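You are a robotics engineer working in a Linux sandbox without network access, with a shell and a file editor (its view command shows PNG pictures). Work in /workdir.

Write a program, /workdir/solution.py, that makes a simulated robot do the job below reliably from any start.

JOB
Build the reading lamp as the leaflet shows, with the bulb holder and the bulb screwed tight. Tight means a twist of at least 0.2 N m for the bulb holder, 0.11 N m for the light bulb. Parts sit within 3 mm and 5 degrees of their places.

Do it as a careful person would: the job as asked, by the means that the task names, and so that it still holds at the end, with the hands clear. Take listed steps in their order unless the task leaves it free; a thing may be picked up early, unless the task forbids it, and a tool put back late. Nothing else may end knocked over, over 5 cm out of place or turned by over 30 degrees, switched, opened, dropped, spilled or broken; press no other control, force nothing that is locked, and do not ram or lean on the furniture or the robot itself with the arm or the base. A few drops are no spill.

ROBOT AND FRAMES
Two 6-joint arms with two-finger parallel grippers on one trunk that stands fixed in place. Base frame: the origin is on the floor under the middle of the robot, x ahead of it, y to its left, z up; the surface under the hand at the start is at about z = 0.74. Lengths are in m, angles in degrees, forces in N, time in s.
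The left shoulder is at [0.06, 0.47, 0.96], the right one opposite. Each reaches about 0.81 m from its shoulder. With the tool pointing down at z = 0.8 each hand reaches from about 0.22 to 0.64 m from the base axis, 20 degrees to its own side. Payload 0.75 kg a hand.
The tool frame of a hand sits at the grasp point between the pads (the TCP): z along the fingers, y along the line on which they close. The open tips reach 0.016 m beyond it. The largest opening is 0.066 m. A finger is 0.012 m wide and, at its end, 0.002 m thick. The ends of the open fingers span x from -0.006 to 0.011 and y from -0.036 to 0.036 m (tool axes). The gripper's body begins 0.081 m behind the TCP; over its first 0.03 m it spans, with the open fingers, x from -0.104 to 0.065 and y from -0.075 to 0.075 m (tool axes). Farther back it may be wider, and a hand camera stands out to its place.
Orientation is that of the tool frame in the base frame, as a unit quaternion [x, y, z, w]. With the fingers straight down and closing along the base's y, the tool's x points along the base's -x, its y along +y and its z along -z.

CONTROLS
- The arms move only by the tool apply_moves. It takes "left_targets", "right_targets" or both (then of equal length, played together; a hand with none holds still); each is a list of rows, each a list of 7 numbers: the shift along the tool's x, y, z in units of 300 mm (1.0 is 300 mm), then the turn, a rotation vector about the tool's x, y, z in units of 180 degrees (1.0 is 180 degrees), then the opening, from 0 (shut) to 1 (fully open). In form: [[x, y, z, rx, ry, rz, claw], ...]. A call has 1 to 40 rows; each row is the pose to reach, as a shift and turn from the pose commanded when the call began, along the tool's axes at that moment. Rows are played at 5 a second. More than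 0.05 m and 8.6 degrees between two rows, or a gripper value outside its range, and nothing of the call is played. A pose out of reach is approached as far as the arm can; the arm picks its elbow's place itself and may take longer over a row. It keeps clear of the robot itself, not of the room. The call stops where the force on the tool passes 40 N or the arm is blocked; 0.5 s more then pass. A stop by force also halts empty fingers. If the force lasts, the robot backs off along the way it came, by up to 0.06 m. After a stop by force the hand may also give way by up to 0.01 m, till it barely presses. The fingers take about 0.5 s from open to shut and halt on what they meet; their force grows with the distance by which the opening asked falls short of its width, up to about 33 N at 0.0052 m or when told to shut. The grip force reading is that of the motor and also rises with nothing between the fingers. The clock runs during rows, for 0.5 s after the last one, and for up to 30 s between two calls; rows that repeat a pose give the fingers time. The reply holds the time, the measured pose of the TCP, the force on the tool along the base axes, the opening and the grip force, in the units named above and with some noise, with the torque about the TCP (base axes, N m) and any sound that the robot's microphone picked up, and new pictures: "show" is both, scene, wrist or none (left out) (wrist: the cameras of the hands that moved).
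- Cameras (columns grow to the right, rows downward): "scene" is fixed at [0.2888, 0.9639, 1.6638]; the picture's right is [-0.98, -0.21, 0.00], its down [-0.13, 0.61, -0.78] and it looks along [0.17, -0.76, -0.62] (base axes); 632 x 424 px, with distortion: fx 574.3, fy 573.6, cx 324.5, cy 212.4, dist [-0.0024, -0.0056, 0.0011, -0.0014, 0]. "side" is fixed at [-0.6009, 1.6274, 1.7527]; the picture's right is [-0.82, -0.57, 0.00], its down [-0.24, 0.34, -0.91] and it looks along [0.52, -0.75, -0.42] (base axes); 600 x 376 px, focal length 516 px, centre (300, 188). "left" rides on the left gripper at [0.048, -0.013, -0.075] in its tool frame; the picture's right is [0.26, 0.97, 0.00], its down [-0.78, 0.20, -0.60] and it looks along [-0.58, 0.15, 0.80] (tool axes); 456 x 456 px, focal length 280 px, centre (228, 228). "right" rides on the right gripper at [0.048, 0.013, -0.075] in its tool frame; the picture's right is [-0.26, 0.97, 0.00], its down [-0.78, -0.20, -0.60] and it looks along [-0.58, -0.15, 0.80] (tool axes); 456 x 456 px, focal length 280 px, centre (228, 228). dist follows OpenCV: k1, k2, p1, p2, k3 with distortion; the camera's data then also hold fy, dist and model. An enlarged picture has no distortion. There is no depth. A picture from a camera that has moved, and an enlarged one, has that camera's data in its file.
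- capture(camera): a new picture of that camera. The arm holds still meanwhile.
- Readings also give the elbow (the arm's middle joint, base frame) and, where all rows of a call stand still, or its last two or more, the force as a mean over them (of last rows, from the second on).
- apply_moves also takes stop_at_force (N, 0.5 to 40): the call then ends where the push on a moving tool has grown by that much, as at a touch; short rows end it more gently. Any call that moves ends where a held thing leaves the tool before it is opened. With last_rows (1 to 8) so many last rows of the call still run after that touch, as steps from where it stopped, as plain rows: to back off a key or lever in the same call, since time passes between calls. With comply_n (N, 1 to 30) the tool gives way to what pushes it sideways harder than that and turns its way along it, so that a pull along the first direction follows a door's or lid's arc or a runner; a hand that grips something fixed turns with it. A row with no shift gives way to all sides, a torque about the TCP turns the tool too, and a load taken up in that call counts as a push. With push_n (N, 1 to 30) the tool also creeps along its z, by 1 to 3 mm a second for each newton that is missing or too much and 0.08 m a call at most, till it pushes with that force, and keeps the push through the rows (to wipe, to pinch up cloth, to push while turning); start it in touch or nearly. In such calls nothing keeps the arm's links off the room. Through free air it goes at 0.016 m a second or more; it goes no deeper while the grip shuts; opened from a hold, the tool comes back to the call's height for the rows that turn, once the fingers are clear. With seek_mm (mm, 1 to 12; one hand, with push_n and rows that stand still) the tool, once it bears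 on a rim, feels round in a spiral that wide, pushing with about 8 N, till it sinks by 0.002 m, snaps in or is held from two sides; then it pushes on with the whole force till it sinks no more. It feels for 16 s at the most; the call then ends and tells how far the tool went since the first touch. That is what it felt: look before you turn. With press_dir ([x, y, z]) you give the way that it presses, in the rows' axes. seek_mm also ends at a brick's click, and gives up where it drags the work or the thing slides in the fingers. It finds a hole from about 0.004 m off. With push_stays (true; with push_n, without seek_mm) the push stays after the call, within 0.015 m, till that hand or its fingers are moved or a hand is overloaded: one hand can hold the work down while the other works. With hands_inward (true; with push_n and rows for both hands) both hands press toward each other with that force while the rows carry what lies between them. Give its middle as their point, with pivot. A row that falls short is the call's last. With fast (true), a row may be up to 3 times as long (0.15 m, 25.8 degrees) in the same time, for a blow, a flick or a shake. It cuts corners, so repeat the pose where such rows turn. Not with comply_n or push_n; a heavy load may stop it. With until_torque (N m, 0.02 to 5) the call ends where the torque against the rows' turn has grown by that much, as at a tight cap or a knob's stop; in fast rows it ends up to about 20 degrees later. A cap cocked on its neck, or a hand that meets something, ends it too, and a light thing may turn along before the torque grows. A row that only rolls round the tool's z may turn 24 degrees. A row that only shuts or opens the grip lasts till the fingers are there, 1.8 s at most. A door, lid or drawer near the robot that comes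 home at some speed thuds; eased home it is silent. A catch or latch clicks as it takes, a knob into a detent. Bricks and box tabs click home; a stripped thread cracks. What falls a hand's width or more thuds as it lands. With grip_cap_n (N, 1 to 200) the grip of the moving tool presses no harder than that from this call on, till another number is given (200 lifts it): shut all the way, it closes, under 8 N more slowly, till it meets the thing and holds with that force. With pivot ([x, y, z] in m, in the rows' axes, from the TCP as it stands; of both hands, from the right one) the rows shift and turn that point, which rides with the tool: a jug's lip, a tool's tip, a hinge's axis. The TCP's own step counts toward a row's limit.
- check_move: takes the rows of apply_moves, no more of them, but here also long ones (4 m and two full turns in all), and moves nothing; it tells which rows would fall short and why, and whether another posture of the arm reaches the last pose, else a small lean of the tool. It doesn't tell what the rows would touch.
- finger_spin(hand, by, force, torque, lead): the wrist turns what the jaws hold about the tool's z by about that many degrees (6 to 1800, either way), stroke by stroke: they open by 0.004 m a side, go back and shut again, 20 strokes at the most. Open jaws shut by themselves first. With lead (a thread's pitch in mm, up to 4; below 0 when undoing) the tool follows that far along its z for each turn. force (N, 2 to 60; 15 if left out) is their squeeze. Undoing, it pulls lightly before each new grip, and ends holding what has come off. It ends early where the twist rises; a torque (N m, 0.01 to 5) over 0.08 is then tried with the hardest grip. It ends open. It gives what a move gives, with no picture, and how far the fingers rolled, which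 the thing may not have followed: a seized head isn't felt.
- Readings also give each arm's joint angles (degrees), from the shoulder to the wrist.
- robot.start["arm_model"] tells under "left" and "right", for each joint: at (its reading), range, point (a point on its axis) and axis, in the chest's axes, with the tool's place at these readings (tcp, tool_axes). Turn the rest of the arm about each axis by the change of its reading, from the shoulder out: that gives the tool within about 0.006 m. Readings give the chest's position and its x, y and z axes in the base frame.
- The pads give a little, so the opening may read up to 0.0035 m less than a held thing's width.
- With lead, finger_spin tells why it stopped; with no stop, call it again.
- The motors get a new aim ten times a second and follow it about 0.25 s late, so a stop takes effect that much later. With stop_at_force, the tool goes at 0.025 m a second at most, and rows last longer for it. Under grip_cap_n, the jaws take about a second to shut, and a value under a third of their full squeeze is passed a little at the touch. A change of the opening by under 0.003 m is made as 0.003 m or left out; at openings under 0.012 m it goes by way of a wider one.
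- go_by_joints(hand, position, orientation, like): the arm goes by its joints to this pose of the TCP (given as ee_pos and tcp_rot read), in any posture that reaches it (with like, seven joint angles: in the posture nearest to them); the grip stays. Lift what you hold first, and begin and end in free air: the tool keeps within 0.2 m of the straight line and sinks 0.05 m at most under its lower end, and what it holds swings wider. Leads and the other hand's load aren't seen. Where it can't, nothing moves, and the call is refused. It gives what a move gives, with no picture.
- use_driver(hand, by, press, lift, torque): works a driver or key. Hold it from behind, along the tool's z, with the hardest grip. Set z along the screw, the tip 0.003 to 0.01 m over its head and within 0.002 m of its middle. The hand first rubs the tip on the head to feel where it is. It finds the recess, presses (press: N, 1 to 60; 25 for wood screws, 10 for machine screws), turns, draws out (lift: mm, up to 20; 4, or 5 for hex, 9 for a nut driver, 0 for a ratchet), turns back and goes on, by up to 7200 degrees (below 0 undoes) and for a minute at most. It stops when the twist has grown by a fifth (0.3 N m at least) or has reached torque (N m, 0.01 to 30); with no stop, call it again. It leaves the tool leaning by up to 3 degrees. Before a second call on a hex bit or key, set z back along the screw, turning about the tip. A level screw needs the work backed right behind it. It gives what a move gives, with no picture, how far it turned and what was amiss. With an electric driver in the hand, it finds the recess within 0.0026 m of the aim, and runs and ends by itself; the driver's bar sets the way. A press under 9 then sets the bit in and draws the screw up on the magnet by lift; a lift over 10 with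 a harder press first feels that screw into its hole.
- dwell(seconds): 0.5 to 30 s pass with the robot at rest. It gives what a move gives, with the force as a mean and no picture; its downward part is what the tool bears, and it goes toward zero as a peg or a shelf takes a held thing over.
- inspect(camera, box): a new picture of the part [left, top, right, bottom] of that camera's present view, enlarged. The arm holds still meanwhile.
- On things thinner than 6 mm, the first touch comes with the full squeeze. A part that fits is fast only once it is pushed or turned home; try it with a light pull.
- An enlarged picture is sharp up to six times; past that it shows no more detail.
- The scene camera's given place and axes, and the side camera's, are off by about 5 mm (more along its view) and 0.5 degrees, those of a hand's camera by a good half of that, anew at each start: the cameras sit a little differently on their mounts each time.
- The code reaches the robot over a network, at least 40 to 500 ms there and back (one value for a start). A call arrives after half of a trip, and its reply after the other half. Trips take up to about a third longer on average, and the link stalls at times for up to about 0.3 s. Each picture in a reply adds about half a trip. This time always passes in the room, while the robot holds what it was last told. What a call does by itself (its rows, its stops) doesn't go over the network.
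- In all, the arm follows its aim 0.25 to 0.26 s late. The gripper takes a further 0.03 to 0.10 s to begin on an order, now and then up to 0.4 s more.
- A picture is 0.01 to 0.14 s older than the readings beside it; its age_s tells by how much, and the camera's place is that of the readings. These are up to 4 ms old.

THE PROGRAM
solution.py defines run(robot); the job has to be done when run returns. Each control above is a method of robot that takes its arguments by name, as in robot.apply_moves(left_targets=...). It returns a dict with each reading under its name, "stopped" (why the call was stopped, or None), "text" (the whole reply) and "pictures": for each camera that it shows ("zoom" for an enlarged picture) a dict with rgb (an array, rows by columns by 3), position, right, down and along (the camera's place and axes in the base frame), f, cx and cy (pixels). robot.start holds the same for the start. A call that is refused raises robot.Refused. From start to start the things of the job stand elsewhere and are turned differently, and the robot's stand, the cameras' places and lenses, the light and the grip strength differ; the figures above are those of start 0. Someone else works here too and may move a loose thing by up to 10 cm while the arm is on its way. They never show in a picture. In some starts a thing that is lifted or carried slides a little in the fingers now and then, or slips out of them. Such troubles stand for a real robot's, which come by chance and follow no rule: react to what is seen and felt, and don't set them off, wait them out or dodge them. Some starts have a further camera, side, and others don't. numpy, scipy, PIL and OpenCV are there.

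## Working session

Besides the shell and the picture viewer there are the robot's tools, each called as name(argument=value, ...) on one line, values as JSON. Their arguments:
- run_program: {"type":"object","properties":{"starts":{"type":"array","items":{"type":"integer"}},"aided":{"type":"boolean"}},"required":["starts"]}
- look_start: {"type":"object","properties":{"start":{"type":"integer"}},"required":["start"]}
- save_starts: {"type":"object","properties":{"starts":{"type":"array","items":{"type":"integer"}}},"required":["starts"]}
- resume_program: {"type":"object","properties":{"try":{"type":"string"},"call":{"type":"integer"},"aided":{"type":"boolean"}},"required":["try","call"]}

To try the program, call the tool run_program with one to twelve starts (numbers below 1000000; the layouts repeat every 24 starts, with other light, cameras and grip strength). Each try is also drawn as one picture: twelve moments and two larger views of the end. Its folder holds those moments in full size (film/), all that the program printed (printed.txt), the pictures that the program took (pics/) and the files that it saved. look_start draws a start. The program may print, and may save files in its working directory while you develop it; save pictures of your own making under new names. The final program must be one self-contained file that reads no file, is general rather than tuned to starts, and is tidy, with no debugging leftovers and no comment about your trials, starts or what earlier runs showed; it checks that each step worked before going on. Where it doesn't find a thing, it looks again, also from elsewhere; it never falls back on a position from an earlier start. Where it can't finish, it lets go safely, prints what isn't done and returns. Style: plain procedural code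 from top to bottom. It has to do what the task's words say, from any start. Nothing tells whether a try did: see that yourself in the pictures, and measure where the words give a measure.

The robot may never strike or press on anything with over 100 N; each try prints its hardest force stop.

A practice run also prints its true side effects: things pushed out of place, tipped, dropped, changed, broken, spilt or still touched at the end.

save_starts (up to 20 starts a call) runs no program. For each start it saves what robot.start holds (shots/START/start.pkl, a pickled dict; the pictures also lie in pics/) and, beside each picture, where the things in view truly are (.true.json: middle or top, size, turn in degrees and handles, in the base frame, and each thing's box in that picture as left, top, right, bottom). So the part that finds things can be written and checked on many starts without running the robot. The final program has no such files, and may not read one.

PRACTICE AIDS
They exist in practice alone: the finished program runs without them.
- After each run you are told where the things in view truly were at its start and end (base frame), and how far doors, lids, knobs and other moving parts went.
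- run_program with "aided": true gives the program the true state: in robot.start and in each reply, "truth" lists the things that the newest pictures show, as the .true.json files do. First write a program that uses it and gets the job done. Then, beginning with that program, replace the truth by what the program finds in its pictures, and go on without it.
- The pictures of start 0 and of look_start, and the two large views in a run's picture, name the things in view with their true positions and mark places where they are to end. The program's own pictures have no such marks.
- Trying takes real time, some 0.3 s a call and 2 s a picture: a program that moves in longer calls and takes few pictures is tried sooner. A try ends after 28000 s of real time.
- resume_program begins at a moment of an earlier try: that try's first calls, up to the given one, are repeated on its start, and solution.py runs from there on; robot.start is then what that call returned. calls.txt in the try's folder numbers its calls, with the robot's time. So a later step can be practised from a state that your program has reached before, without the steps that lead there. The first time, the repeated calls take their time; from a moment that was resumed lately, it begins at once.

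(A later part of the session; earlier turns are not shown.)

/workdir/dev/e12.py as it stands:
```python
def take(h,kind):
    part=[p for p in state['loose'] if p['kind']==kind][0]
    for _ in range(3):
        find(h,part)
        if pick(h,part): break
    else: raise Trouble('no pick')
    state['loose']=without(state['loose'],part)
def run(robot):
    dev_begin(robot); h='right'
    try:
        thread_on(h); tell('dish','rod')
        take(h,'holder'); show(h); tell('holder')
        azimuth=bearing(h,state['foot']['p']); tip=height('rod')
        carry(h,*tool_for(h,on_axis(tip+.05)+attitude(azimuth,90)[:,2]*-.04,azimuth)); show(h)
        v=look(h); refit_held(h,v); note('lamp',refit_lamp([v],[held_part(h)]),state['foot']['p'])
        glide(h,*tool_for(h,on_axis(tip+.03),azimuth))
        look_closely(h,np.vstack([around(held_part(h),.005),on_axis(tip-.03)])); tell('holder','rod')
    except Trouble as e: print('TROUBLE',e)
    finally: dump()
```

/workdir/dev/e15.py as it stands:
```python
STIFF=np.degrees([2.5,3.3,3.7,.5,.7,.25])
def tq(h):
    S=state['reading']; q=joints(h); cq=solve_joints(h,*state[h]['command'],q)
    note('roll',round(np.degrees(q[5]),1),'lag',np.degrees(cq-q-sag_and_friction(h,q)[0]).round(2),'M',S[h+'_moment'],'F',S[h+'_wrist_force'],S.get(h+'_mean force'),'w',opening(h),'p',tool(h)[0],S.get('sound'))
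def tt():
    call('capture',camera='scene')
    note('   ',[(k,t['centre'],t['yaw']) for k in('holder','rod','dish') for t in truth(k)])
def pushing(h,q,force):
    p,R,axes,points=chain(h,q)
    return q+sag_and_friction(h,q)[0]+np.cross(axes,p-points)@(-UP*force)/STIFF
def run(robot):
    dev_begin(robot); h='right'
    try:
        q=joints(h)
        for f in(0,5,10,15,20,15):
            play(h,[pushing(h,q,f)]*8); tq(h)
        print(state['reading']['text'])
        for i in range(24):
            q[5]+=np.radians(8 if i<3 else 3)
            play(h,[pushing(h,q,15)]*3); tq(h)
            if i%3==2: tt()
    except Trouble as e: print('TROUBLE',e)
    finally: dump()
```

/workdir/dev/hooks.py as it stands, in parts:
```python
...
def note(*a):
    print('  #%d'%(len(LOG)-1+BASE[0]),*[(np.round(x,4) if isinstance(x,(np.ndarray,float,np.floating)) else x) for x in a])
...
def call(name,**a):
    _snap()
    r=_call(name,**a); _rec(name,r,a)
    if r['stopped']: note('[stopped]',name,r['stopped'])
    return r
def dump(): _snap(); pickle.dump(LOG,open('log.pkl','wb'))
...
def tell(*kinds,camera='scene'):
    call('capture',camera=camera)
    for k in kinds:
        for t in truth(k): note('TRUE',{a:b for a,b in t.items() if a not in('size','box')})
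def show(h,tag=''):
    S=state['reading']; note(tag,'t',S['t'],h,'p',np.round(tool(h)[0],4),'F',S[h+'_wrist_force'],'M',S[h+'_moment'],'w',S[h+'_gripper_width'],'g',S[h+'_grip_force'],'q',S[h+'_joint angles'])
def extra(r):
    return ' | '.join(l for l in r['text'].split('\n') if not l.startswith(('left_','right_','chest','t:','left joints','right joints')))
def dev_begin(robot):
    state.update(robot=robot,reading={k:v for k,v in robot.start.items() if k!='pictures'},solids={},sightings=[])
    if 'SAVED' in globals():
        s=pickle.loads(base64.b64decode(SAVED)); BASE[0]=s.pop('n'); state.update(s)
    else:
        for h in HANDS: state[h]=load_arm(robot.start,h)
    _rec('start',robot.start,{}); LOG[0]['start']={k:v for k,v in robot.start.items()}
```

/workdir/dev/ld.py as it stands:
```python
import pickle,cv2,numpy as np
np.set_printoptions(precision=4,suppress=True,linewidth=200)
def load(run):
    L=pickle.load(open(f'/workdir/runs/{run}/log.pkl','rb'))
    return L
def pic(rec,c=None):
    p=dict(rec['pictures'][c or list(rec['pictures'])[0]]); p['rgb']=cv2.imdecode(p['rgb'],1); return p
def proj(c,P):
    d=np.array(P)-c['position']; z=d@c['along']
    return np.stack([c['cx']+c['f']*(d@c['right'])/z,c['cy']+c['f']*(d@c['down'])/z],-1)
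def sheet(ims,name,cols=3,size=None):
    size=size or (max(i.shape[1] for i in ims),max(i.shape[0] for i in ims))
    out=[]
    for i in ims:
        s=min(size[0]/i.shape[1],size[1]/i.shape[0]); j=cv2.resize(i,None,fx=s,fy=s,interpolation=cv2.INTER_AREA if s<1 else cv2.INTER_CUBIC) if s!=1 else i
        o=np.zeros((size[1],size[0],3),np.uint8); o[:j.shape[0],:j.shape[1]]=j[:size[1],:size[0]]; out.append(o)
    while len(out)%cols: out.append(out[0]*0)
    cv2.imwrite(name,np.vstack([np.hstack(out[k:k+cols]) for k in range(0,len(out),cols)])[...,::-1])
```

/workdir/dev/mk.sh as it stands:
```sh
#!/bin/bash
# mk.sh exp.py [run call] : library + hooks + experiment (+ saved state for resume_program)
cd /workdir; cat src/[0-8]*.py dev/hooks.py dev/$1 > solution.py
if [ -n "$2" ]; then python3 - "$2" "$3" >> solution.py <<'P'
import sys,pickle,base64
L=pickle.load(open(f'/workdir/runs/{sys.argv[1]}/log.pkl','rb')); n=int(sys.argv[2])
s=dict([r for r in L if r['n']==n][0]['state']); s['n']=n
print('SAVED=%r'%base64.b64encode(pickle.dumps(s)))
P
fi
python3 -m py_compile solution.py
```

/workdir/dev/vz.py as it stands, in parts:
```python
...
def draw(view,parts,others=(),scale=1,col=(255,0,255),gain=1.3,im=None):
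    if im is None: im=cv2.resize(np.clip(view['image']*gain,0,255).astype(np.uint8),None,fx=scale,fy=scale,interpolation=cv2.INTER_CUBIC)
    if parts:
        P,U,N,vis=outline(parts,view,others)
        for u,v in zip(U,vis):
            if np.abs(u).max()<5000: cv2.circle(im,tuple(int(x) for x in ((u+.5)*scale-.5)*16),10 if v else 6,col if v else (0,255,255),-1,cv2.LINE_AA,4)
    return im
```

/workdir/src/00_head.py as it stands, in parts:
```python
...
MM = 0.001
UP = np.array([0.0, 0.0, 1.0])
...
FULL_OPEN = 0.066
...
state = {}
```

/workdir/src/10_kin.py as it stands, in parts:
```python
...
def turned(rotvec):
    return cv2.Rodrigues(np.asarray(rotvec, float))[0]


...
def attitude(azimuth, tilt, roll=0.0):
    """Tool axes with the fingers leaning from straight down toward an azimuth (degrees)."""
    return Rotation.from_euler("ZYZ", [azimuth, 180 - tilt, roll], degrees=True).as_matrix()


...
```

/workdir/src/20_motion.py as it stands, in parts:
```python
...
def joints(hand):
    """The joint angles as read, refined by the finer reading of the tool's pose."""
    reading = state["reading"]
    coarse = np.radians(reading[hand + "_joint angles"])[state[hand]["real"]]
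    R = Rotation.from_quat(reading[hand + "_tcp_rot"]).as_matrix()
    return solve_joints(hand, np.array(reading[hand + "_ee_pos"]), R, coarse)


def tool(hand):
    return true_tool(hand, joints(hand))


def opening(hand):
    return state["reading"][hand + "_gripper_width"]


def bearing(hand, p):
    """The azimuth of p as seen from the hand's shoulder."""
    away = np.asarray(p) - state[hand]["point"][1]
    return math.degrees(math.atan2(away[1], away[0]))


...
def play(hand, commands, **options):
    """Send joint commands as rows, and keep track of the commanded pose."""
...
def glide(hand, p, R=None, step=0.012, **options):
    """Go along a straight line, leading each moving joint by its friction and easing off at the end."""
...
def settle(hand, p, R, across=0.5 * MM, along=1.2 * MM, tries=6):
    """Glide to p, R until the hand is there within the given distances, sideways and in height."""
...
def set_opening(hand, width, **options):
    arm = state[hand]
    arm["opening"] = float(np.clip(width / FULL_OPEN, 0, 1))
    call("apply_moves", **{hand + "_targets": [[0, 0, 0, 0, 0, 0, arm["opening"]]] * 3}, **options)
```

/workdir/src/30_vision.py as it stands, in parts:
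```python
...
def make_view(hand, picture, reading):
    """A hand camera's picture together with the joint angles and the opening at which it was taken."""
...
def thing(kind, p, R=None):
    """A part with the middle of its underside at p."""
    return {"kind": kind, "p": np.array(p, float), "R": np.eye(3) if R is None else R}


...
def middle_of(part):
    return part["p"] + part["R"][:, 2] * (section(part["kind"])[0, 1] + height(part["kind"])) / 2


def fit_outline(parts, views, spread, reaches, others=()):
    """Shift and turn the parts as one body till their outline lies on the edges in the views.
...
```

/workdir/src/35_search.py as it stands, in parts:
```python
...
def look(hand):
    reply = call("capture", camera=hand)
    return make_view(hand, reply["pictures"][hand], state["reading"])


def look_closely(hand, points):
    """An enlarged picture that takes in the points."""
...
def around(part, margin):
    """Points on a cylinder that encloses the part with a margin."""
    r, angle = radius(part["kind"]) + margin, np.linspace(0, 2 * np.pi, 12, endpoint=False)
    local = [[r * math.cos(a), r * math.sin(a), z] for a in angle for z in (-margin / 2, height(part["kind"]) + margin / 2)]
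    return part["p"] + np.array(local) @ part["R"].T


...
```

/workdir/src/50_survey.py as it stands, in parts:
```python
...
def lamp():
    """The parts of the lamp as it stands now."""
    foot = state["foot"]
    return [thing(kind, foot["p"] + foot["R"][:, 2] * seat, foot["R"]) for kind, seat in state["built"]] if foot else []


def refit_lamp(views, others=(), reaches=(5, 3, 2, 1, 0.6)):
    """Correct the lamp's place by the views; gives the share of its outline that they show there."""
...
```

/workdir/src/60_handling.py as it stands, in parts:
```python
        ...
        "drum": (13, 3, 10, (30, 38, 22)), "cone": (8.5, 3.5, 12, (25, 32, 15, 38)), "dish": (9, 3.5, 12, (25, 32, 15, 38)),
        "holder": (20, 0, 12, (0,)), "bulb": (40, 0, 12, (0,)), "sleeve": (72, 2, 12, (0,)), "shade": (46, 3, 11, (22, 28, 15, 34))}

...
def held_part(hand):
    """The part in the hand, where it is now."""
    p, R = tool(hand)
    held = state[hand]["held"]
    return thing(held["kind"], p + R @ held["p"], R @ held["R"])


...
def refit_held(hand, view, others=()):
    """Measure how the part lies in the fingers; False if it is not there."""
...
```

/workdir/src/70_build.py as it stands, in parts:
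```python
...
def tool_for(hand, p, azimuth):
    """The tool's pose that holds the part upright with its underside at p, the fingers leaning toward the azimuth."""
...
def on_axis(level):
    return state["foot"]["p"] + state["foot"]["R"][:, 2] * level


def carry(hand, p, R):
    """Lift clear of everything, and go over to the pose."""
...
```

```bash
cd /workdir; cat runs/021_start1/printed.txt | sed 's/F \[[^]]*\]//' | cut -c1-170
```

```text
  #438 lamp 0.2864 [ 0.3025 -0.0823  0.7402] [ 0.3027 -0.0823  0.9102]
  #440 roll 1.8 lag [ 0.25 -0.05  0.02  0.27  0.03  0.06] M [0.1, 0.21, 0.02]  [1.92, 0.19, -0.28] w 0.0246 p [ 0.3057 -0.0828  0.9309] None
  #441     [('holder', [0.305, -0.086, 0.912], 73.0), ('rod', [0.305, -0.086, 0.824], -78.0), ('dish', [0.305, -0.086, 0.898], 36.0)]
  #442 roll 6.0 lag [ 0.05  0.91  0.63  0.08 -0.19  0.75] M [0.34, 0.03, 0.14]  [1.92, 0.19, -0.28] w 0.0246 p [ 0.3064 -0.0835  0.9309] None
  #443 roll 10.8 lag [ 0.1   0.95  0.54  0.07 -0.1   0.94] M [0.09, 0.22, 0.11]  [1.92, 0.19, -0.28] w 0.0246 p [ 0.3067 -0.0838  0.9308] None
  #444 roll 16.1 lag [ 0.08  0.97  0.48  0.26 -0.13  0.66] M [0.3, 0.11, 0.19]  [1.92, 0.19, -0.28] w 0.0246 p [ 0.3068 -0.0844  0.9306] None
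  #445 roll 20.4 lag [ 0.16  0.95  0.49  0.18 -0.18  1.42] M [-0.05, -0.02, 0.23]  [1.92, 0.19, -0.28] w 0.0246 p [ 0.3071 -0.0847  0.9305] None
  #446 roll 25.4 lag [ 0.23  0.93  0.52  0.16 -0.14  1.35] M [0.0, -0.04, 0.31]  [1.92, 0.19, -0.28] w 0.0246 p [ 0.3077 -0.0848  0.9305] None
  #447 roll 30.2 lag [ 0.29  0.89  0.59  0.16 -0.28  1.54] M [0.08, -0.08, 0.31]  [1.92, 0.19, -0.28] w 0.0246 p [ 0.308  -0.0852  0.9305] None
  #448 roll 35.6 lag [ 0.38  0.94  0.42  0.06 -0.2   1.15] M [-0.19, 0.17, 0.18]  [1.92, 0.19, -0.28] w 0.0247 p [ 0.308  -0.0858  0.9301] None
  #449 roll 40.3 lag [ 0.4   0.95  0.37  0.3  -0.04  1.47] M [-0.09, 0.14, 0.34]  [1.92, 0.19, -0.28] w 0.0246 p [ 0.309  -0.0861  0.9299] None
  #450 roll 44.9 lag [0.47 1.   0.29 0.29 0.03 1.93] M [0.02, 0.1, 0.42]  [1.92, 0.19, -0.28] w 0.0246 p [ 0.3094 -0.0865  0.9299] None
  #451     [('holder', [0.305, -0.087, 0.912], 31.0), ('rod', [0.305, -0.087, 0.823], -78.0), ('dish', [0.305, -0.087, 0.898], 29.0)]
  #455 lamp 0.3046 [ 0.3036 -0.0846  0.7401] [ 0.3039 -0.0846  0.9101]
  #462 roll 14.9 lag [ 0.13  0.06 -0.09  0.15 -0.    0.08] M [0.21, 0.07, 0.05]  [1.95, 0.39, -0.34] w 0.0246 p [ 0.3058 -0.0851  0.9311] None
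  #463     [('holder', [0.305, -0.087, 0.912], 31.0), ('rod', [0.305, -0.087, 0.824], -78.0), ('dish', [0.305, -0.087, 0.898], 28.0)]
  #464 roll 18.2 lag [-0.05  0.96  0.5  -0.05 -0.07  1.65] M [0.22, 0.06, 0.39]  [1.95, 0.39, -0.34] w 0.0247 p [ 0.3053 -0.0853  0.9308] None
  #465 roll 23.0 lag [-0.06  0.88  0.63  0.05 -0.29  1.93] M [0.27, -0.01, 0.37]  [1.95, 0.39, -0.34] w 0.025 p [ 0.3054 -0.0856  0.9308] None
  #466 roll 28.4 lag [-0.01  0.97  0.51  0.04 -0.2   1.51] M [0.3, -0.02, 0.32]  [1.95, 0.39, -0.34] w 0.0251 p [ 0.3056 -0.086   0.9309] None
  #467 roll 33.5 lag [ 0.04  1.    0.42  0.03 -0.08  1.39] M [-0.04, -0.03, 0.34]  [1.95, 0.39, -0.34] w 0.0251 p [ 0.3059 -0.0862  0.9307] None
  #468 roll 39.1 lag [ 0.04  1.01  0.38  0.09 -0.07  0.8 ] M [-0.19, 0.24, 0.23]  [1.95, 0.39, -0.34] w 0.025 p [ 0.306  -0.0865  0.9306] None
  #469     [('holder', [0.304, -0.087, 0.912], 26.0), ('rod', [0.304, -0.087, 0.823], -79.0), ('dish', [0.305, -0.087, 0.898], 25.0)]
  #473 lamp 0.4775 [ 0.3017 -0.0868  0.7407] [ 0.3029 -0.0857  0.9107]
  #476 roll 9.3 lag [ 0.14  0.07 -0.1   0.01  0.15  0.14] M [-0.06, -0.01, 0.0]  [2.05, 1.94, 0.5] w 0.025 p [ 0.3046 -0.0854  0.9317] None
  #477     [('holder', [0.304, -0.087, 0.912], 26.0), ('rod', [0.304, -0.087, 0.823], -79.0), ('dish', [0.305, -0.087, 0.898], 25.0)]
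  #478 roll 12.5 lag [-0.02  0.97  0.53  0.03  0.    0.87] M [0.24, -0.08, 0.2]  [2.05, 1.94, 0.5] w 0.0248 p [ 0.3048 -0.0856  0.9316] None
  #479 roll 16.2 lag [ 0.01  0.89  0.64 -0.01 -0.23  1.1 ] M [0.21, -0.05, 0.17]  [2.05, 1.94, 0.5] w 0.0246 p [ 0.3047 -0.0859  0.9315] None
  #480 roll 19.9 lag [-0.05  0.91  0.57  0.07 -0.2   1.38] M [0.24, -0.01, 0.32]  [2.05, 1.94, 0.5] w 0.0246 p [ 0.3044 -0.086   0.9313] None
  #481 roll 23.4 lag [-0.03  0.95  0.48  0.07 -0.11  1.9 ] M [0.32, 0.06, 0.38]  [2.05, 1.94, 0.5] w 0.0247 p [ 0.3045 -0.0862  0.9312] None
  #482 roll 27.4 lag [ 0.03  0.94  0.47 -0.01 -0.13  1.95] M [-0.12, -0.08, 0.38]  [2.05, 1.94, 0.5] w 0.025 p [ 0.3046 -0.0864  0.9311] None
  #483     [('holder', [0.304, -0.087, 0.912], 23.0), ('rod', [0.304, -0.087, 0.823], -79.0), ('dish', [0.305, -0.087, 0.898], 22.0)]
  #487 lamp 0.5724 [ 0.302  -0.0865  0.7436] [ 0.3022 -0.0884  0.9136]
  #489 roll -2.6 lag [ 0.02 -0.04 -0.11 -0.11  0.15 -0.06] M [-0.1, 0.01, 0.01]  [1.66, 1.88, -0.03] w 0.0247 p [ 0.3026 -0.0876  0.9338] None
  #490     [('holder', [0.304, -0.087, 0.912], 23.0), ('rod', [0.304, -0.087, 0.823], -79.0), ('dish', [0.305, -0.087, 0.898], 22.0)]
  #491 roll 0.2 lag [-0.06  0.92  0.62  0.07 -0.2   1.17] M [0.26, -0.03, 0.3]  [1.66, 1.88, -0.03] w 0.025 p [ 0.3024 -0.0879  0.9338] None
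  #492 roll 4.2 lag [-0.05  0.88  0.61  0.05 -0.34  1.14] M [0.22, -0.03, 0.27]  [1.66, 1.88, -0.03] w 0.025 p [ 0.3021 -0.0884  0.9334] None
  #493 roll 8.2 lag [-0.06  0.95  0.46  0.04 -0.22  1.14] M [-0.26, 0.28, 0.33]  [1.66, 1.88, -0.03] w 0.025 p [ 0.3019 -0.0886  0.9333] None
  #494 roll 12.1 lag [-0.02  0.96  0.53 -0.11 -0.43  1.31] M [-0.1, 0.13, 0.29]  [1.66, 1.88, -0.03] w 0.0248 p [ 0.3015 -0.0888  0.9337] None
  #495 roll 16.3 lag [-0.08  0.94  0.45 -0.1  -0.44  1.08] M [0.21, 0.14, 0.21]  [1.66, 1.88, -0.03] w 0.0245 p [ 0.3009 -0.0889  0.9332] None
  #496     [('holder', [0.304, -0.087, 0.912], 21.0), ('rod', [0.304, -0.087, 0.823], -79.0), ('dish', [0.305, -0.087, 0.898], 20.0)]
  #497 undo
  #498 roll 15.7 lag [ 0.05  0.98  0.5  -0.17  0.05 -1.16] M [-0.1, 0.23, -0.29]  [1.66, 1.88, -0.03] w 0.0245 p [ 0.3009 -0.089   0.9333] None
  #499 roll 14.0 lag [ 0.03  1.02  0.45 -0.09  0.14 -1.39] M [-0.07, 0.06, -0.35]  [1.66, 1.88, -0.03] w 0.0245 p [ 0.301  -0.089   0.9333] None
  #500 roll 11.9 lag [ 0.06  0.95  0.55 -0.15 -0.02 -1.34] M [0.04, -0.05, -0.36]  [1.66, 1.88, -0.03] w 0.0246 p [ 0.301  -0.0891  0.9333] None
  #501 roll 10.1 lag [ 0.05  1.    0.47 -0.08  0.07 -1.53] M [0.26, -0.22, -0.38]  [1.66, 1.88, -0.03] w 0.0246 p [ 0.3011 -0.0892  0.9333] None
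  #502 roll 8.2 lag [ 0.04  0.98  0.5  -0.07  0.03 -1.64] M [0.16, -0.13, -0.34]  [1.66, 1.88, -0.03] w 0.0247 p [ 0.3011 -0.0892  0.9333] None
  #503 roll 6.0 lag [ 0.1   1.03  0.42 -0.16  0.09 -1.4 ] M [0.29, -0.19, -0.39]  [1.66, 1.88, -0.03] w 0.0247 p [ 0.3011 -0.0894  0.9333] None
  #504 roll 4.1 lag [ 0.09  1.04  0.41 -0.15  0.07 -1.56] M [-0.02, 0.16, -0.37]  [1.66, 1.88, -0.03] w 0.0247 p [ 0.301  -0.0895  0.9333] None
  #505 roll 2.3 lag [ 0.1   1.05  0.39 -0.14  0.05 -1.71] M [0.27, -0.17, -0.37]  [1.66, 1.88, -0.03] w 0.0247 p [ 0.301  -0.0897  0.9333] None
  #506     [('holder', [0.304, -0.087, 0.912], 28.0), ('rod', [0.304, -0.087, 0.823], -79.0), ('dish', [0.305, -0.087, 0.898], 26.0)]
```

```bash
cd /workdir/dev
cat > ov.py <<'E'
# ov.py run n1 n2 ... : pictures with the outlines of what the program believed after that call
from vz import *
run=sys.argv[1]; L={r['n']:r for r in load(run)}; state['solids']={}
ims=[]
for n in map(int,sys.argv[2:]):
    r=L[n]; state.update(r['state']); state['reading']=r; h=r['args']['camera']
    v=make_view(h,pic(r),r); parts=lamp()+state['loose']
    if state[h].get('held') is not None and opening(h)<.064 and r[h+'_grip_force']>5: parts.append(held_part(h))
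    im=draw(v,parts,scale=456/v['image'].shape[0],gain=1.5); cv2.putText(im,str(n),(5,25),0,.8,(255,0,0),2); ims.append(im)
sheet(ims,'a.png',cols=min(3,len(ims)),size=(456,456))
E
python3 ov.py 021_start1 438 473 487
```

```text
(no output)
```

View /workdir/dev/a.png

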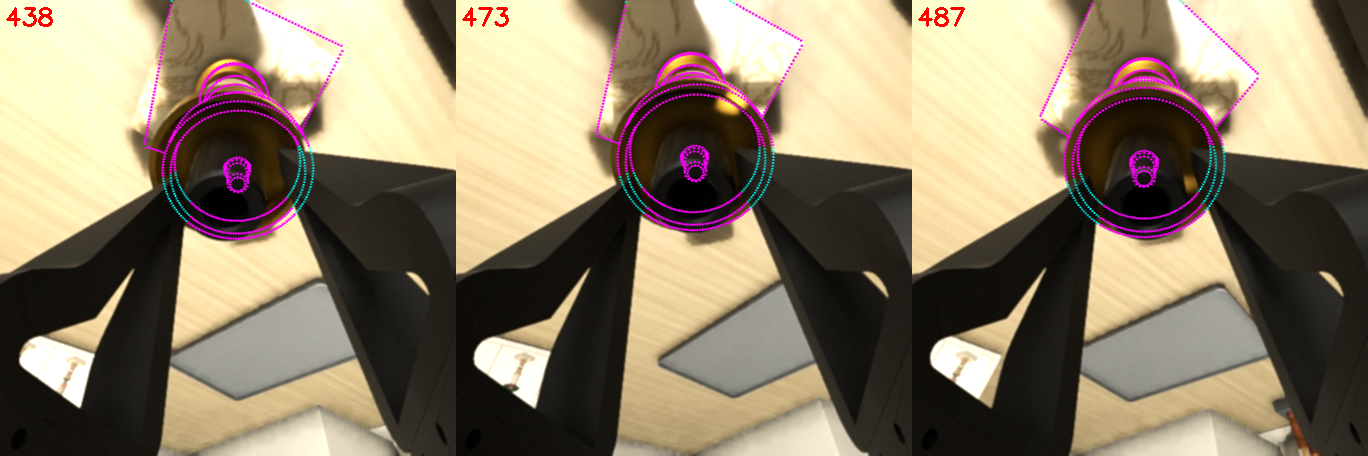

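```bash
cd /workdir/dev; sed -i 's/"bulb": (40, 0, 12, (0,))/"bulb": (41, 0.7, 9, (0,))/; s/"holder": (20, 0, 12, (0,))/"holder": (22, 0.7, 12, (0,))/' ../src/60_handling.py
python3 - <<'E'
s=open('e15.py').read()
head=s[:s.index('def run')].replace("('holder','rod','dish')","('bulb','holder','rod')")
t=open('e12.py').read(); take=t[:t.index('def run')]
open('e18.py','w').write(head+take+'''def run(robot):
    dev_begin(robot); h='right'
    try:
        state['built'][-1]=('dish',.151); state['built'].append(('holder',.155))
        set_opening(h,FULL_OPEN); glide(h,tool(h)[0]+UP*.07)
        take(h,'bulb'); show(h); tell('bulb')
        azimuth=bearing(h,state['foot']['p']); tip=.189
        carry(h,*tool_for(h,on_axis(tip+.04)+attitude(azimuth,90)[:,2]*.0,azimuth)); show(h)
        v=look(h); refit_held(h,v); note('lamp',refit_lamp([v],[held_part(h)]),state['foot']['p'],on_axis(tip))
        glide(h,*tool_for(h,on_axis(tip+.02),azimuth))
        v=look_closely(h,np.vstack([around(held_part(h),.005),around(lamp()[-2],.003)])); refit_held(h,v); note('lamp',refit_lamp([v],[held_part(h)]),state['foot']['p'],on_axis(tip)); tt()
        settle(h,*tool_for(h,on_axis(tip+.003),azimuth)); note(held_part(h)['p']); tt()
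        for d in (.003,.007,.011):
            glide(h,*tool_for(h,on_axis(tip-d),azimuth),step=.003); tq(h); note(held_part(h)['p']-on_axis(tip)); tt()
        look_closely(h,around(held_part(h),.02))
    except Trouble as e: print('TROUBLE',e)
    finally: dump()
''')
E
./mk.sh e18.py 021_start1 506
```

```text
(no output)
```

resume_program(try="021_start1", call=506, aided=true)

```text
start 1: the program ran to its end; ended at 1029 s after 31 calls; force stops 0; side effects: lamp bulb is still touched; picture: runs/022_start1/film.png
truly, at the start (base frame, m): lamp foot middle [0.549, -0.116, 0.823], turned -97.0 degrees; brass collar middle [0.548, 0.183, 0.752], turned -7.0 degrees; cherry ball middle [0.658, 0.261, 0.764], turned -7.0 degrees; brass ring middle [0.449, 0.195, 0.751], turned -7.0 degrees; marble drum middle [0.647, 0.171, 0.758], turned -7.0 degrees; brass ring middle [0.559, 0.273, 0.751], turned -7.0 degrees; cherry cone middle [0.46, 0.285, 0.76], turned -7.0 degrees; brass dish middle [0.458, -0.332, 0.753], turned 2.0 degrees; opal sleeve middle [0.538, -0.328, 0.794], turned 2.0 degrees; lamp shade middle [0.653, -0.374, 0.775], turned 2.0 degrees; bulb holder middle [0.537, -0.429, 0.763], turned 2.0 degrees; light bulb middle [0.472, -0.431, 0.779], turned 2.0 degrees; grey shade tray middle [0.575, -0.377, 0.752], turned -88.0 degrees
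truly, at the end (base frame, m): lamp foot middle [0.304, -0.087, 0.823], turned -79.0 degrees; brass collar middle [0.304, -0.086, 0.776], turned -53.0 degrees; cherry ball middle [0.304, -0.086, 0.8], turned -63.0 degrees; brass ring middle [0.304, -0.086, 0.823], turned -48.0 degrees; marble drum middle [0.304, -0.086, 0.84], turned -62.0 degrees; brass ring middle [0.304, -0.086, 0.858], turned -63.0 degrees; cherry cone middle [0.304, -0.086, 0.877], turned -62.0 degrees; brass dish middle [0.305, -0.087, 0.898], turned 27.0 degrees; opal sleeve middle [0.538, -0.328, 0.794], turned 2.0 degrees; lamp shade middle [0.653, -0.374, 0.775], turned 2.0 degrees; bulb holder middle [0.304, -0.087, 0.912], turned 29.0 degrees; light bulb middle [0.304, -0.087, 0.953], turned 46.0 degrees; divider middle [0.385, 0.543, 0.784], turned -90.0 degrees; brass finial middle [0.275, 0.53, 0.754], turned 0.0 degrees; divider middle [0.385, 0.591, 0.784], turned -90.0 degrees; brass finial middle [0.275, 0.58, 0.754], turned 0.0 degrees
  #512 refit bulb 0.8375 0.9617 [ 0.4711 -0.4322  0.7511] [0.0003 0.0004 0.0011]
  #514 refit bulb 0.8743 0.9052 [ 0.471  -0.432   0.7512] [-0.0001  0.0002  0.0001]
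  #520 held bulb 0.8101 [ 0.0013 -0.0003  0.    ] tilt [-1.7167  0.2264] in tool [-0.0001 -0.0003  0.0498] 0.0304
  #520  t 1005.4 right p [ 0.4721 -0.4321  0.8307] F [-1.4, 0.6, -2.7] M [0.02, -0.17, -0.02] w 0.0304 g 24.2 q [4.7, 23.8, 0.0, 103.4, 1.6, 52.8, 1.2]
  #521 TRUE {'name': 'light bulb', 'centre': [0.472, -0.432, 0.809], 'yaw': 2.0, 'tilt': 0, 'foot_top_z': [0.78, 0.839]}
  #523  t 1011.7 right p [ 0.3034 -0.0916  1.0281] F [-7.9, -11.6, -5.5] M [0.2, -0.21, -0.08] w 0.0299 g 22.8 q [56.3, 18.7, 0.0, 71.1, 2.3, 90.6, 0.3]
  #524 held bulb 0.8062 [-0.0001  0.0006 -0.0004] tilt [-0.8009 -1.2069] in tool [-0.0005  0.0001  0.0501] 0.0299
  #524 lamp 0.593 [ 0.3024 -0.0876  0.74  ] [ 0.3022 -0.0881  0.929 ]
  #526 held bulb 0.7725 [-0.0005 -0.0002  0.    ] tilt [ 0.1949 -0.0731] in tool [-0.0001  0.0005  0.0501] 0.0299
  #526 lamp 0.4517 [ 0.3012 -0.0872  0.7424] [ 0.3019 -0.0891  0.9314]
  #527     [('bulb', [0.303, -0.086, 0.972], 47.0), ('holder', [0.304, -0.087, 0.912], 29.0), ('rod', [0.304, -0.087, 0.823], -79.0)]
  #529 [ 0.3019 -0.0887  0.9352]
  #530     [('bulb', [0.305, -0.086, 0.96], 47.0), ('holder', [0.304, -0.087, 0.912], 29.0), ('rod', [0.304, -0.087, 0.823], -79.0)]
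  #531 roll -0.0 lag [-0.05 -0.12  0.05  0.02 -0.07  0.05] M [-0.23, -0.17, -0.01] F [1.4, 5.8, 4.1] [3.74, 0.4, -0.3] w 0.0299 p [ 0.3034 -0.0886  0.9778] None
  #531 [-0.0003  0.0001 -0.0037]
  #532     [('bulb', [0.304, -0.087, 0.953], 47.0), ('holder', [0.304, -0.087, 0.912], 29.0), ('rod', [0.304, -0.087, 0.824], -79.0)]
  #533 roll -0.0 lag [-0.09  0.48 -0.13 -0.07  0.07  0.03] M [0.2, -0.26, -0.03] F [-3.9, -4.8, -3.8] [3.74, 0.4, -0.3] w 0.0298 p [ 0.3026 -0.0886  0.9777] None
  #533 [-0.0009  0.0005 -0.0038]
  #534     [('bulb', [0.304, -0.087, 0.953], 47.0), ('holder', [0.304, -0.087, 0.912], 29.0), ('rod', [0.304, -0.087, 0.823], -79.0)]
  #535 roll -0.0 lag [-0.11  0.65  0.36 -0.01 -0.49 -0.  ] M [0.2, -0.23, -0.01] F [-1.9, -1.6, 3.8] [3.74, 0.4, -0.3] w 0.0298 p [ 0.3027 -0.0885  0.9776] None
  #535 [-0.0007  0.0007 -0.0039]
  #536     [('bulb', [0.304, -0.086, 0.953], 46.0), ('holder', [0.304, -0.087, 0.912], 29.0), ('rod', [0.304, -0.087, 0.823], -79.0)]
```

```bash
cd /workdir; cat runs/022_start1/printed.txt | cut -c1-200
```

```text
  #512 refit bulb 0.8375 0.9617 [ 0.4711 -0.4322  0.7511] [0.0003 0.0004 0.0011]
  #514 refit bulb 0.8743 0.9052 [ 0.471  -0.432   0.7512] [-0.0001  0.0002  0.0001]
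  #520 held bulb 0.8101 [ 0.0013 -0.0003  0.    ] tilt [-1.7167  0.2264] in tool [-0.0001 -0.0003  0.0498] 0.0304
  #520  t 1005.4 right p [ 0.4721 -0.4321  0.8307] F [-1.4, 0.6, -2.7] M [0.02, -0.17, -0.02] w 0.0304 g 24.2 q [4.7, 23.8, 0.0, 103.4, 1.6, 52.8, 1.2]
  #521 TRUE {'name': 'light bulb', 'centre': [0.472, -0.432, 0.809], 'yaw': 2.0, 'tilt': 0, 'foot_top_z': [0.78, 0.839]}
  #523  t 1011.7 right p [ 0.3034 -0.0916  1.0281] F [-7.9, -11.6, -5.5] M [0.2, -0.21, -0.08] w 0.0299 g 22.8 q [56.3, 18.7, 0.0, 71.1, 2.3, 90.6, 0.3]
  #524 held bulb 0.8062 [-0.0001  0.0006 -0.0004] tilt [-0.8009 -1.2069] in tool [-0.0005  0.0001  0.0501] 0.0299
  #524 lamp 0.593 [ 0.3024 -0.0876  0.74  ] [ 0.3022 -0.0881  0.929 ]
  #526 held bulb 0.7725 [-0.0005 -0.0002  0.    ] tilt [ 0.1949 -0.0731] in tool [-0.0001  0.0005  0.0501] 0.0299
  #526 lamp 0.4517 [ 0.3012 -0.0872  0.7424] [ 0.3019 -0.0891  0.9314]
  #527     [('bulb', [0.303, -0.086, 0.972], 47.0), ('holder', [0.304, -0.087, 0.912], 29.0), ('rod', [0.304, -0.087, 0.823], -79.0)]
  #529 [ 0.3019 -0.0887  0.9352]
  #530     [('bulb', [0.305, -0.086, 0.96], 47.0), ('holder', [0.304, -0.087, 0.912], 29.0), ('rod', [0.304, -0.087, 0.823], -79.0)]
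  #531 roll -0.0 lag [-0.05 -0.12  0.05  0.02 -0.07  0.05] M [-0.23, -0.17, -0.01] F [1.4, 5.8, 4.1] [3.74, 0.4, -0.3] w 0.0299 p [ 0.3034 -0.0886  0.9778] None
  #531 [-0.0003  0.0001 -0.0037]
  #532     [('bulb', [0.304, -0.087, 0.953], 47.0), ('holder', [0.304, -0.087, 0.912], 29.0), ('rod', [0.304, -0.087, 0.824], -79.0)]
  #533 roll -0.0 lag [-0.09  0.48 -0.13 -0.07  0.07  0.03] M [0.2, -0.26, -0.03] F [-3.9, -4.8, -3.8] [3.74, 0.4, -0.3] w 0.0298 p [ 0.3026 -0.0886  0.9777] None
  #533 [-0.0009  0.0005 -0.0038]
  #534     [('bulb', [0.304, -0.087, 0.953], 47.0), ('holder', [0.304, -0.087, 0.912], 29.0), ('rod', [0.304, -0.087, 0.823], -79.0)]
  #535 roll -0.0 lag [-0.11  0.65  0.36 -0.01 -0.49 -0.  ] M [0.2, -0.23, -0.01] F [-1.9, -1.6, 3.8] [3.74, 0.4, -0.3] w 0.0298 p [ 0.3027 -0.0885  0.9776] None
  #535 [-0.0007  0.0007 -0.0039]
  #536     [('bulb', [0.304, -0.086, 0.953], 46.0), ('holder', [0.304, -0.087, 0.912], 29.0), ('rod', [0.304, -0.087, 0.823], -79.0)]
```

```bash
cd /workdir/dev; python3 - <<'E'
s=open('e15.py').read()
head=s[:s.index('def run')].replace("('holder','rod','dish')","('bulb','holder','rod')")
open('e19.py','w').write(head+'''def twist(h,q,degrees,force,step=20):
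    count=math.ceil(abs(degrees)/step)
    play(h,[pushing(h,q,force)]) if force!=state.get('force') else None
    state['force']=force
    arm=state[h]; rows=[[0,0,0,0,0,degrees*(i+1)/count/180,arm['opening']] for i in range(count)]
    r=call('apply_moves',**{h+'_targets':rows+rows[-1:]})
    arm['command']=arm['command'][0],arm['command'][1]@turned(UP*math.radians(degrees)); q[5]+=np.radians(degrees)
    if extra(r): note(extra(r))
def run(robot):
    dev_begin(robot); h='right'
    try:
        for k in range(7):
            q=joints(h); state['force']=None; hi=0
            while q[5]<np.radians(125):
                twist(h,q,5 if hi else 30,4); m=state['reading'][h+'_moment'][2]
                if hi or m>.08: tq(h)
                hi+= hi>0 or m>.12
                if hi>16: break
            tq(h); tt()
            if hi>5: break
            play(h,[pushing(h,joints(h),0)]*2); set_opening(h,.044); q=joints(h); state['force']=0
            z=tool(h)[0][2]
            twist(h,q,-135,0); twist(h,q,-135,0)
            v=look(h); note('lamp',refit_lamp([v],[held_part(h)],(5,3,2,1,.6)),state['foot']['p'],on_axis(.23))
            R=tool(h)[1]; R=turned(np.cross(R[:,2],-UP))@R
            settle(h,np.r_[on_axis(.23)[:2],z]-R[:,0]*.0005,R,.4*MM); set_opening(h,0); tq(h)
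    except Trouble as e: print('TROUBLE',e)
    finally: dump()
''')
E
./mk.sh e19.py 022_start1 536
```

```text
(no output)
```

resume_program(try="022_start1", call=536, aided=true)

```text
start 1: the program ran to its end; ended at 1135 s after 74 calls; force stops 0; side effects: lamp bulb is still touched; picture: runs/023_start1/film.png
truly, at the start (base frame, m): lamp foot middle [0.549, -0.116, 0.823], turned -97.0 degrees; brass collar middle [0.548, 0.183, 0.752], turned -7.0 degrees; cherry ball middle [0.658, 0.261, 0.764], turned -7.0 degrees; brass ring middle [0.449, 0.195, 0.751], turned -7.0 degrees; marble drum middle [0.647, 0.171, 0.758], turned -7.0 degrees; brass ring middle [0.559, 0.273, 0.751], turned -7.0 degrees; cherry cone middle [0.46, 0.285, 0.76], turned -7.0 degrees; brass dish middle [0.458, -0.332, 0.753], turned 2.0 degrees; opal sleeve middle [0.538, -0.328, 0.794], turned 2.0 degrees; lamp shade middle [0.653, -0.374, 0.775], turned 2.0 degrees; bulb holder middle [0.537, -0.429, 0.763], turned 2.0 degrees; light bulb middle [0.472, -0.431, 0.779], turned 2.0 degrees; grey shade tray middle [0.575, -0.377, 0.752], turned -88.0 degrees
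truly, at the end (base frame, m): lamp foot middle [0.302, -0.097, 0.824], turned -90.0 degrees; brass collar middle [0.303, -0.096, 0.777], turned -64.0 degrees; cherry ball middle [0.302, -0.096, 0.801], turned -74.0 degrees; brass ring middle [0.302, -0.096, 0.824], turned -59.0 degrees; marble drum middle [0.302, -0.096, 0.841], turned -73.0 degrees; cherry cone middle [0.301, -0.096, 0.878], turned -73.0 degrees; brass dish middle [0.302, -0.097, 0.898], turned 16.0 degrees; opal sleeve middle [0.538, -0.328, 0.794], turned 2.0 degrees; lamp shade middle [0.653, -0.374, 0.775], turned 2.0 degrees; bulb holder middle [0.301, -0.097, 0.912], turned 18.0 degrees; light bulb middle [0.301, -0.097, 0.948], turned -32.0 degrees; divider middle [0.385, 0.543, 0.784], turned -90.0 degrees; brass finial middle [0.275, 0.53, 0.754], turned 0.0 degrees; divider middle [0.385, 0.591, 0.784], turned -90.0 degrees; brass finial middle [0.275, 0.58, 0.754], turned 0.0 degrees; spindle middle [0.495, 0.54, 0.796], turned 0.0 degrees
.9, 7.48, 1.94] w 0.0299 p [ 0.2978 -0.0954  0.9731] None
  #596 roll -74.7 lag [0.02 0.64 0.13 0.07 0.49 0.12] M [0.39, -0.15, 0.05] F [-0.9, -3.2, 0.2] [3.9, 7.48, 1.94] w 0.0299 p [ 0.298  -0.0954  0.9731] None
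  #597 roll -70.3 lag [ 0.07  0.57  0.23 -0.01  0.39  0.73] M [0.01, -0.08, 0.07] F [1.9, 1.7, 0.0] [3.9, 7.48, 1.94] w 0.0299 p [ 0.2982 -0.0954  0.9731] None
  #598 roll -65.0 lag [0.06 0.65 0.1  0.02 0.52 0.43] M [0.4, -0.2, 0.01] F [-0.3, -2.0, 0.3] [3.9, 7.48, 1.94] w 0.0299 p [ 0.2981 -0.0955  0.973 ] None
  #599 roll -59.7 lag [0.1  0.61 0.15 0.05 0.47 0.12] M [0.07, 0.18, 0.04] F [1.7, 2.5, 0.7] [3.9, 7.48, 1.94] w 0.0299 p [ 0.2985 -0.0957  0.973 ] None
  #600 roll -54.9 lag [0.16 0.61 0.18 0.07 0.39 0.28] M [0.06, 0.24, -0.01] F [2.4, 2.1, 1.1] [3.9, 7.48, 1.94] w 0.0299 p [ 0.2989 -0.0961  0.9731] None
  #601 roll -50.3 lag [0.17 0.65 0.09 0.09 0.5  0.77] M [0.06, -0.11, 0.05] F [-0.6, -0.3, -0.3] [3.9, 7.48, 1.94] w 0.0299 p [ 0.299  -0.0962  0.973 ] None
  #602 roll -45.0 lag [ 0.23  0.62  0.13 -0.01  0.46  0.46] M [-0.05, -0.05, 0.09] F [3.4, 2.7, 2.0] [3.9, 7.48, 1.94] w 0.03 p [ 0.2991 -0.0962  0.973 ] None
  #603 roll -40.0 lag [0.17 0.57 0.22 0.11 0.37 0.41] M [-0.1, -0.09, 0.06] F [4.0, 3.6, 2.0] [3.9, 7.48, 1.94] w 0.03 p [ 0.2991 -0.0961  0.973 ] None
  #604 roll -34.6 lag [0.18 0.64 0.13 0.14 0.46 0.07] M [0.41, -0.14, 0.05] F [0.1, -1.7, 0.3] [3.9, 7.48, 1.94] w 0.03 p [ 0.2992 -0.0963  0.9731] None
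  #605 roll -30.0 lag [0.2  0.61 0.16 0.13 0.41 0.39] M [-0.04, -0.1, 0.05] F [4.0, 3.5, 1.4] [3.9, 7.48, 1.94] w 0.03 p [ 0.2993 -0.0964  0.973 ] None
  #606 roll -25.4 lag [0.21 0.55 0.25 0.12 0.33 0.78] M [-0.02, -0.1, 0.07] F [3.2, 3.6, 1.6] [3.9, 7.48, 1.94] w 0.03 p [ 0.2994 -0.0963  0.973 ] None
  #607 roll -20.2 lag [0.23 0.59 0.17 0.14 0.44 0.66] M [-0.08, 0.0, 0.06] F [3.9, 4.1, 2.0] [3.9, 7.48, 1.94] w 0.03 p [ 0.2996 -0.0964  0.9729] None
  #608 roll -15.1 lag [0.3  0.57 0.2  0.02 0.43 0.53] M [0.08, -0.01, 0.05] F [3.5, 3.3, 0.9] [3.9, 7.48, 1.94] w 0.03 p [ 0.2998 -0.0964  0.9729] None
  #609 roll -10.3 lag [0.25 0.6  0.14 0.15 0.49 0.75] M [0.06, 0.06, 0.09] F [7.4, 6.9, 4.4] [3.9, 7.48, 1.94] w 0.03 p [ 0.2998 -0.0965  0.9728] None
  #609 roll -10.3 lag [0.25 0.6  0.14 0.15 0.49 0.75] M [0.06, 0.06, 0.09] F [7.4, 6.9, 4.4] [3.9, 7.48, 1.94] w 0.03 p [ 0.2998 -0.0965  0.9728] None
  #610     [('bulb', [0.301, -0.097, 0.948], -32.0), ('holder', [0.301, -0.097, 0.912], 18.0), ('rod', [0.302, -0.097, 0.824], -90.0)]
```

```bash
cd /workdir; cat runs/023_start1/printed.txt | sed 's/F \[[^]]*\] \[[^]]*\]//' | cut -c1-150 | head -50
```

```text
  #542 roll 149.3 lag [-0.01  0.43  0.37 -0.15  0.05  0.57] M [-0.13, 0.08, 0.13] F [2.7, 4.0, 0.7] None w 0.0298 p [ 0.3029 -0.0883  0.977 ] None
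  #542 roll 149.3 lag [-0.01  0.43  0.37 -0.15  0.05  0.57] M [-0.13, 0.08, 0.13] F [2.7, 4.0, 0.7] None w 0.0298 p [ 0.3029 -0.0883  0.977 ] None
  #543     [('bulb', [0.304, -0.087, 0.952], -103.0), ('holder', [0.304, -0.087, 0.912], 28.0), ('rod', [0.304, -0.087, 0.823], -79.0)]
  #548 lamp 0.4871 [ 0.3017 -0.0879  0.7433] [ 0.3012 -0.0894  0.9733]
  #553 roll -119.9 lag [ 0.04 -0.03  0.07 -0.07 -0.04  0.08] M [-0.5, 0.18, -0.03]  w 0.0299 p [ 0.3008 -0.0893  0.977 ] None
  #563 roll 149.7 lag [ 0.16  0.48  0.17  0.03 -0.53  0.39] M [0.02, 0.27, 0.06]  w 0.0299 p [ 0.3008 -0.0922  0.9758] None
  #564     [('bulb', [0.302, -0.089, 0.951], -13.0), ('holder', [0.302, -0.089, 0.913], 22.0), ('rod', [0.302, -0.091, 0.824], -85.0)]
  #569 lamp 0.3798 [ 0.3002 -0.093   0.7418] [ 0.2999 -0.092   0.9718]
  #573 roll -119.7 lag [ 0.01  0.07 -0.1   0.09  0.01 -0.21] M [0.43, -0.24, 0.01]  w 0.0299 p [ 0.2995 -0.0925  0.9757] None
  #583 roll 150.2 lag [ 0.18  0.45  0.03 -0.01 -0.35  0.08] M [0.01, 0.45, 0.0]  w 0.0299 p [ 0.2994 -0.0954  0.9735] None
  #584     [('bulb', [0.301, -0.093, 0.948], 77.0), ('holder', [0.301, -0.093, 0.912], 21.0), ('rod', [0.301, -0.093, 0.824], -87.0)]
  #589 lamp 0.4916 [ 0.2984 -0.0945  0.7426] [ 0.2979 -0.0958  0.9726]
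  #591 roll -119.6 lag [ 0.04  0.11 -0.2  -0.14  0.19  0.09] M [-0.54, 0.18, 0.02]  w 0.0299 p [ 0.2971 -0.0959  0.9733] None
  #593 roll -90.0 lag [-0.07  0.61  0.2   0.12  0.27  0.44] M [-0.45, 0.25, 0.13]  w 0.03 p [ 0.2973 -0.0955  0.9732] None
  #594 roll -85.1 lag [-0.01  0.54  0.28  0.03  0.29  0.48] M [-0.14, -0.1, 0.1]  w 0.0299 p [ 0.2977 -0.0952  0.9731] None
  #595 roll -80.0 lag [0.01 0.61 0.17 0.04 0.4  0.45] M [0.3, -0.17, 0.04]  w 0.0299 p [ 0.2978 -0.0954  0.9731] None
  #596 roll -74.7 lag [0.02 0.64 0.13 0.07 0.49 0.12] M [0.39, -0.15, 0.05]  w 0.0299 p [ 0.298  -0.0954  0.9731] None
  #597 roll -70.3 lag [ 0.07  0.57  0.23 -0.01  0.39  0.73] M [0.01, -0.08, 0.07]  w 0.0299 p [ 0.2982 -0.0954  0.9731] None
  #598 roll -65.0 lag [0.06 0.65 0.1  0.02 0.52 0.43] M [0.4, -0.2, 0.01]  w 0.0299 p [ 0.2981 -0.0955  0.973 ] None
  #599 roll -59.7 lag [0.1  0.61 0.15 0.05 0.47 0.12] M [0.07, 0.18, 0.04]  w 0.0299 p [ 0.2985 -0.0957  0.973 ] None
  #600 roll -54.9 lag [0.16 0.61 0.18 0.07 0.39 0.28] M [0.06, 0.24, -0.01]  w 0.0299 p [ 0.2989 -0.0961  0.9731] None
  #601 roll -50.3 lag [0.17 0.65 0.09 0.09 0.5  0.77] M [0.06, -0.11, 0.05]  w 0.0299 p [ 0.299  -0.0962  0.973 ] None
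  #602 roll -45.0 lag [ 0.23  0.62  0.13 -0.01  0.46  0.46] M [-0.05, -0.05, 0.09]  w 0.03 p [ 0.2991 -0.0962  0.973 ] None
  #603 roll -40.0 lag [0.17 0.57 0.22 0.11 0.37 0.41] M [-0.1, -0.09, 0.06]  w 0.03 p [ 0.2991 -0.0961  0.973 ] None
  #604 roll -34.6 lag [0.18 0.64 0.13 0.14 0.46 0.07] M [0.41, -0.14, 0.05]  w 0.03 p [ 0.2992 -0.0963  0.9731] None
  #605 roll -30.0 lag [0.2  0.61 0.16 0.13 0.41 0.39] M [-0.04, -0.1, 0.05]  w 0.03 p [ 0.2993 -0.0964  0.973 ] None
  #606 roll -25.4 lag [0.21 0.55 0.25 0.12 0.33 0.78] M [-0.02, -0.1, 0.07]  w 0.03 p [ 0.2994 -0.0963  0.973 ] None
  #607 roll -20.2 lag [0.23 0.59 0.17 0.14 0.44 0.66] M [-0.08, 0.0, 0.06]  w 0.03 p [ 0.2996 -0.0964  0.9729] None
  #608 roll -15.1 lag [0.3  0.57 0.2  0.02 0.43 0.53] M [0.08, -0.01, 0.05]  w 0.03 p [ 0.2998 -0.0964  0.9729] None
  #609 roll -10.3 lag [0.25 0.6  0.14 0.15 0.49 0.75] M [0.06, 0.06, 0.09]  w 0.03 p [ 0.2998 -0.0965  0.9728] None
  #609 roll -10.3 lag [0.25 0.6  0.14 0.15 0.49 0.75] M [0.06, 0.06, 0.09]  w 0.03 p [ 0.2998 -0.0965  0.9728] None
  #610     [('bulb', [0.301, -0.097, 0.948], -32.0), ('holder', [0.301, -0.097, 0.912], 18.0), ('rod', [0.302, -0.097, 0.824], -90.0)]
```

```bash
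cd /workdir/dev
cat > t18.py <<'E'
from vz import *
ims=[]
for run,ns,kind in(('023_start1',(548,569,589),'bulb'),('018_start1',(375,385,398,409,420),'holder')):
  L={r['n']:r for r in load(run)}; state['solids']={}
  for n in ns:
    r=L[n]; h='right'
    m=n
    while L[m][h+'_grip_force']<10: m-=1
    state.update(L[m]['state']); state['reading']=L[m]; before=held_part(h)
    state.update(r['state']); state['reading']=r
    v=make_view(h,pic(r),r)
    body=[thing(kind,before['p'])]
    if kind=='holder': body.append(thing('dish',np.r_[before['p'][:2],.895]))
    out=[]
    for parts in (body[:1],body,body[1:]):
        if not parts: continue
        f,share=fit_outline(parts,[v],[3*MM,3*MM,1.5*MM,.01,.01,1e-5],np.array([5,3,2,1.2,.8,.5])*MM,[b for b in body if not any(b is p for p in parts)])
        out.append((round(share,2),middle_of(f[0]).round(4)))
        if len(parts)==len(body): im=draw(v,f,scale=456/v['image'].shape[0],gain=1.8)
    print(n,'before',middle_of(before),out,'lamp',on_axis(.23)); ims.append(im)
sheet([ims[0],ims[3],ims[5]],'a.png',size=(456,456))
E
python3 t18.py
```

```text
548 before [ 0.3034 -0.0874  0.9563] [(0.75, array([ 0.3034, -0.0921,  0.9561])), (0.75, array([ 0.3034, -0.0921,  0.9561]))] lamp [ 0.3012 -0.0894  0.9733]
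569 before [ 0.3014 -0.0921  0.955 ] [(0.81, array([ 0.3012, -0.0971,  0.9538])), (0.81, array([ 0.3012, -0.0971,  0.9538]))] lamp [ 0.2999 -0.092   0.9718]
589 before [ 0.3002 -0.0954  0.9528] [(0.8, array([ 0.2999, -0.0986,  0.9516])), (0.8, array([ 0.2999, -0.0986,  0.9516]))] lamp [ 0.2979 -0.0958  0.9726]
375 before [ 0.3034 -0.0803  0.92  ] [(0.73, array([ 0.3036, -0.0845,  0.9201])), (0.68, array([ 0.3033, -0.0844,  0.9198])), (0.62, array([ 0.3031, -0.084 ,  0.9014]))] lamp [ 0.3031 -0.0823  0.9721]
385 before [ 0.3056 -0.0862  0.9205] [(0.71, array([ 0.305 , -0.0894,  0.9194])), (0.68, array([ 0.3049, -0.0894,  0.9194])), (0.58, array([ 0.3047, -0.0894,  0.9013]))] lamp [ 0.3031 -0.0823  0.9721]
398 before [ 0.3053 -0.0864  0.9195] [(0.72, array([ 0.3048, -0.0896,  0.9186])), (0.6, array([ 0.3045, -0.0894,  0.9184])), (0.62, array([ 0.3041, -0.0887,  0.9014]))] lamp [ 0.3031 -0.0823  0.9721]
409 before [ 0.3048 -0.0858  0.9175] [(0.69, array([ 0.3045, -0.0897,  0.9178])), (0.64, array([ 0.3045, -0.0895,  0.9177])), (0.61, array([ 0.3041, -0.0888,  0.9015]))] lamp [ 0.3031 -0.0823  0.9721]
420 before [ 0.3043 -0.0864  0.9161] [(0.67, array([ 0.304 , -0.0901,  0.917 ])), (0.6, array([ 0.3039, -0.0901,  0.9169])), (0.61, array([ 0.3034, -0.0892,  0.9015]))] lamp [ 0.3031 -0.0823  0.9721]
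```

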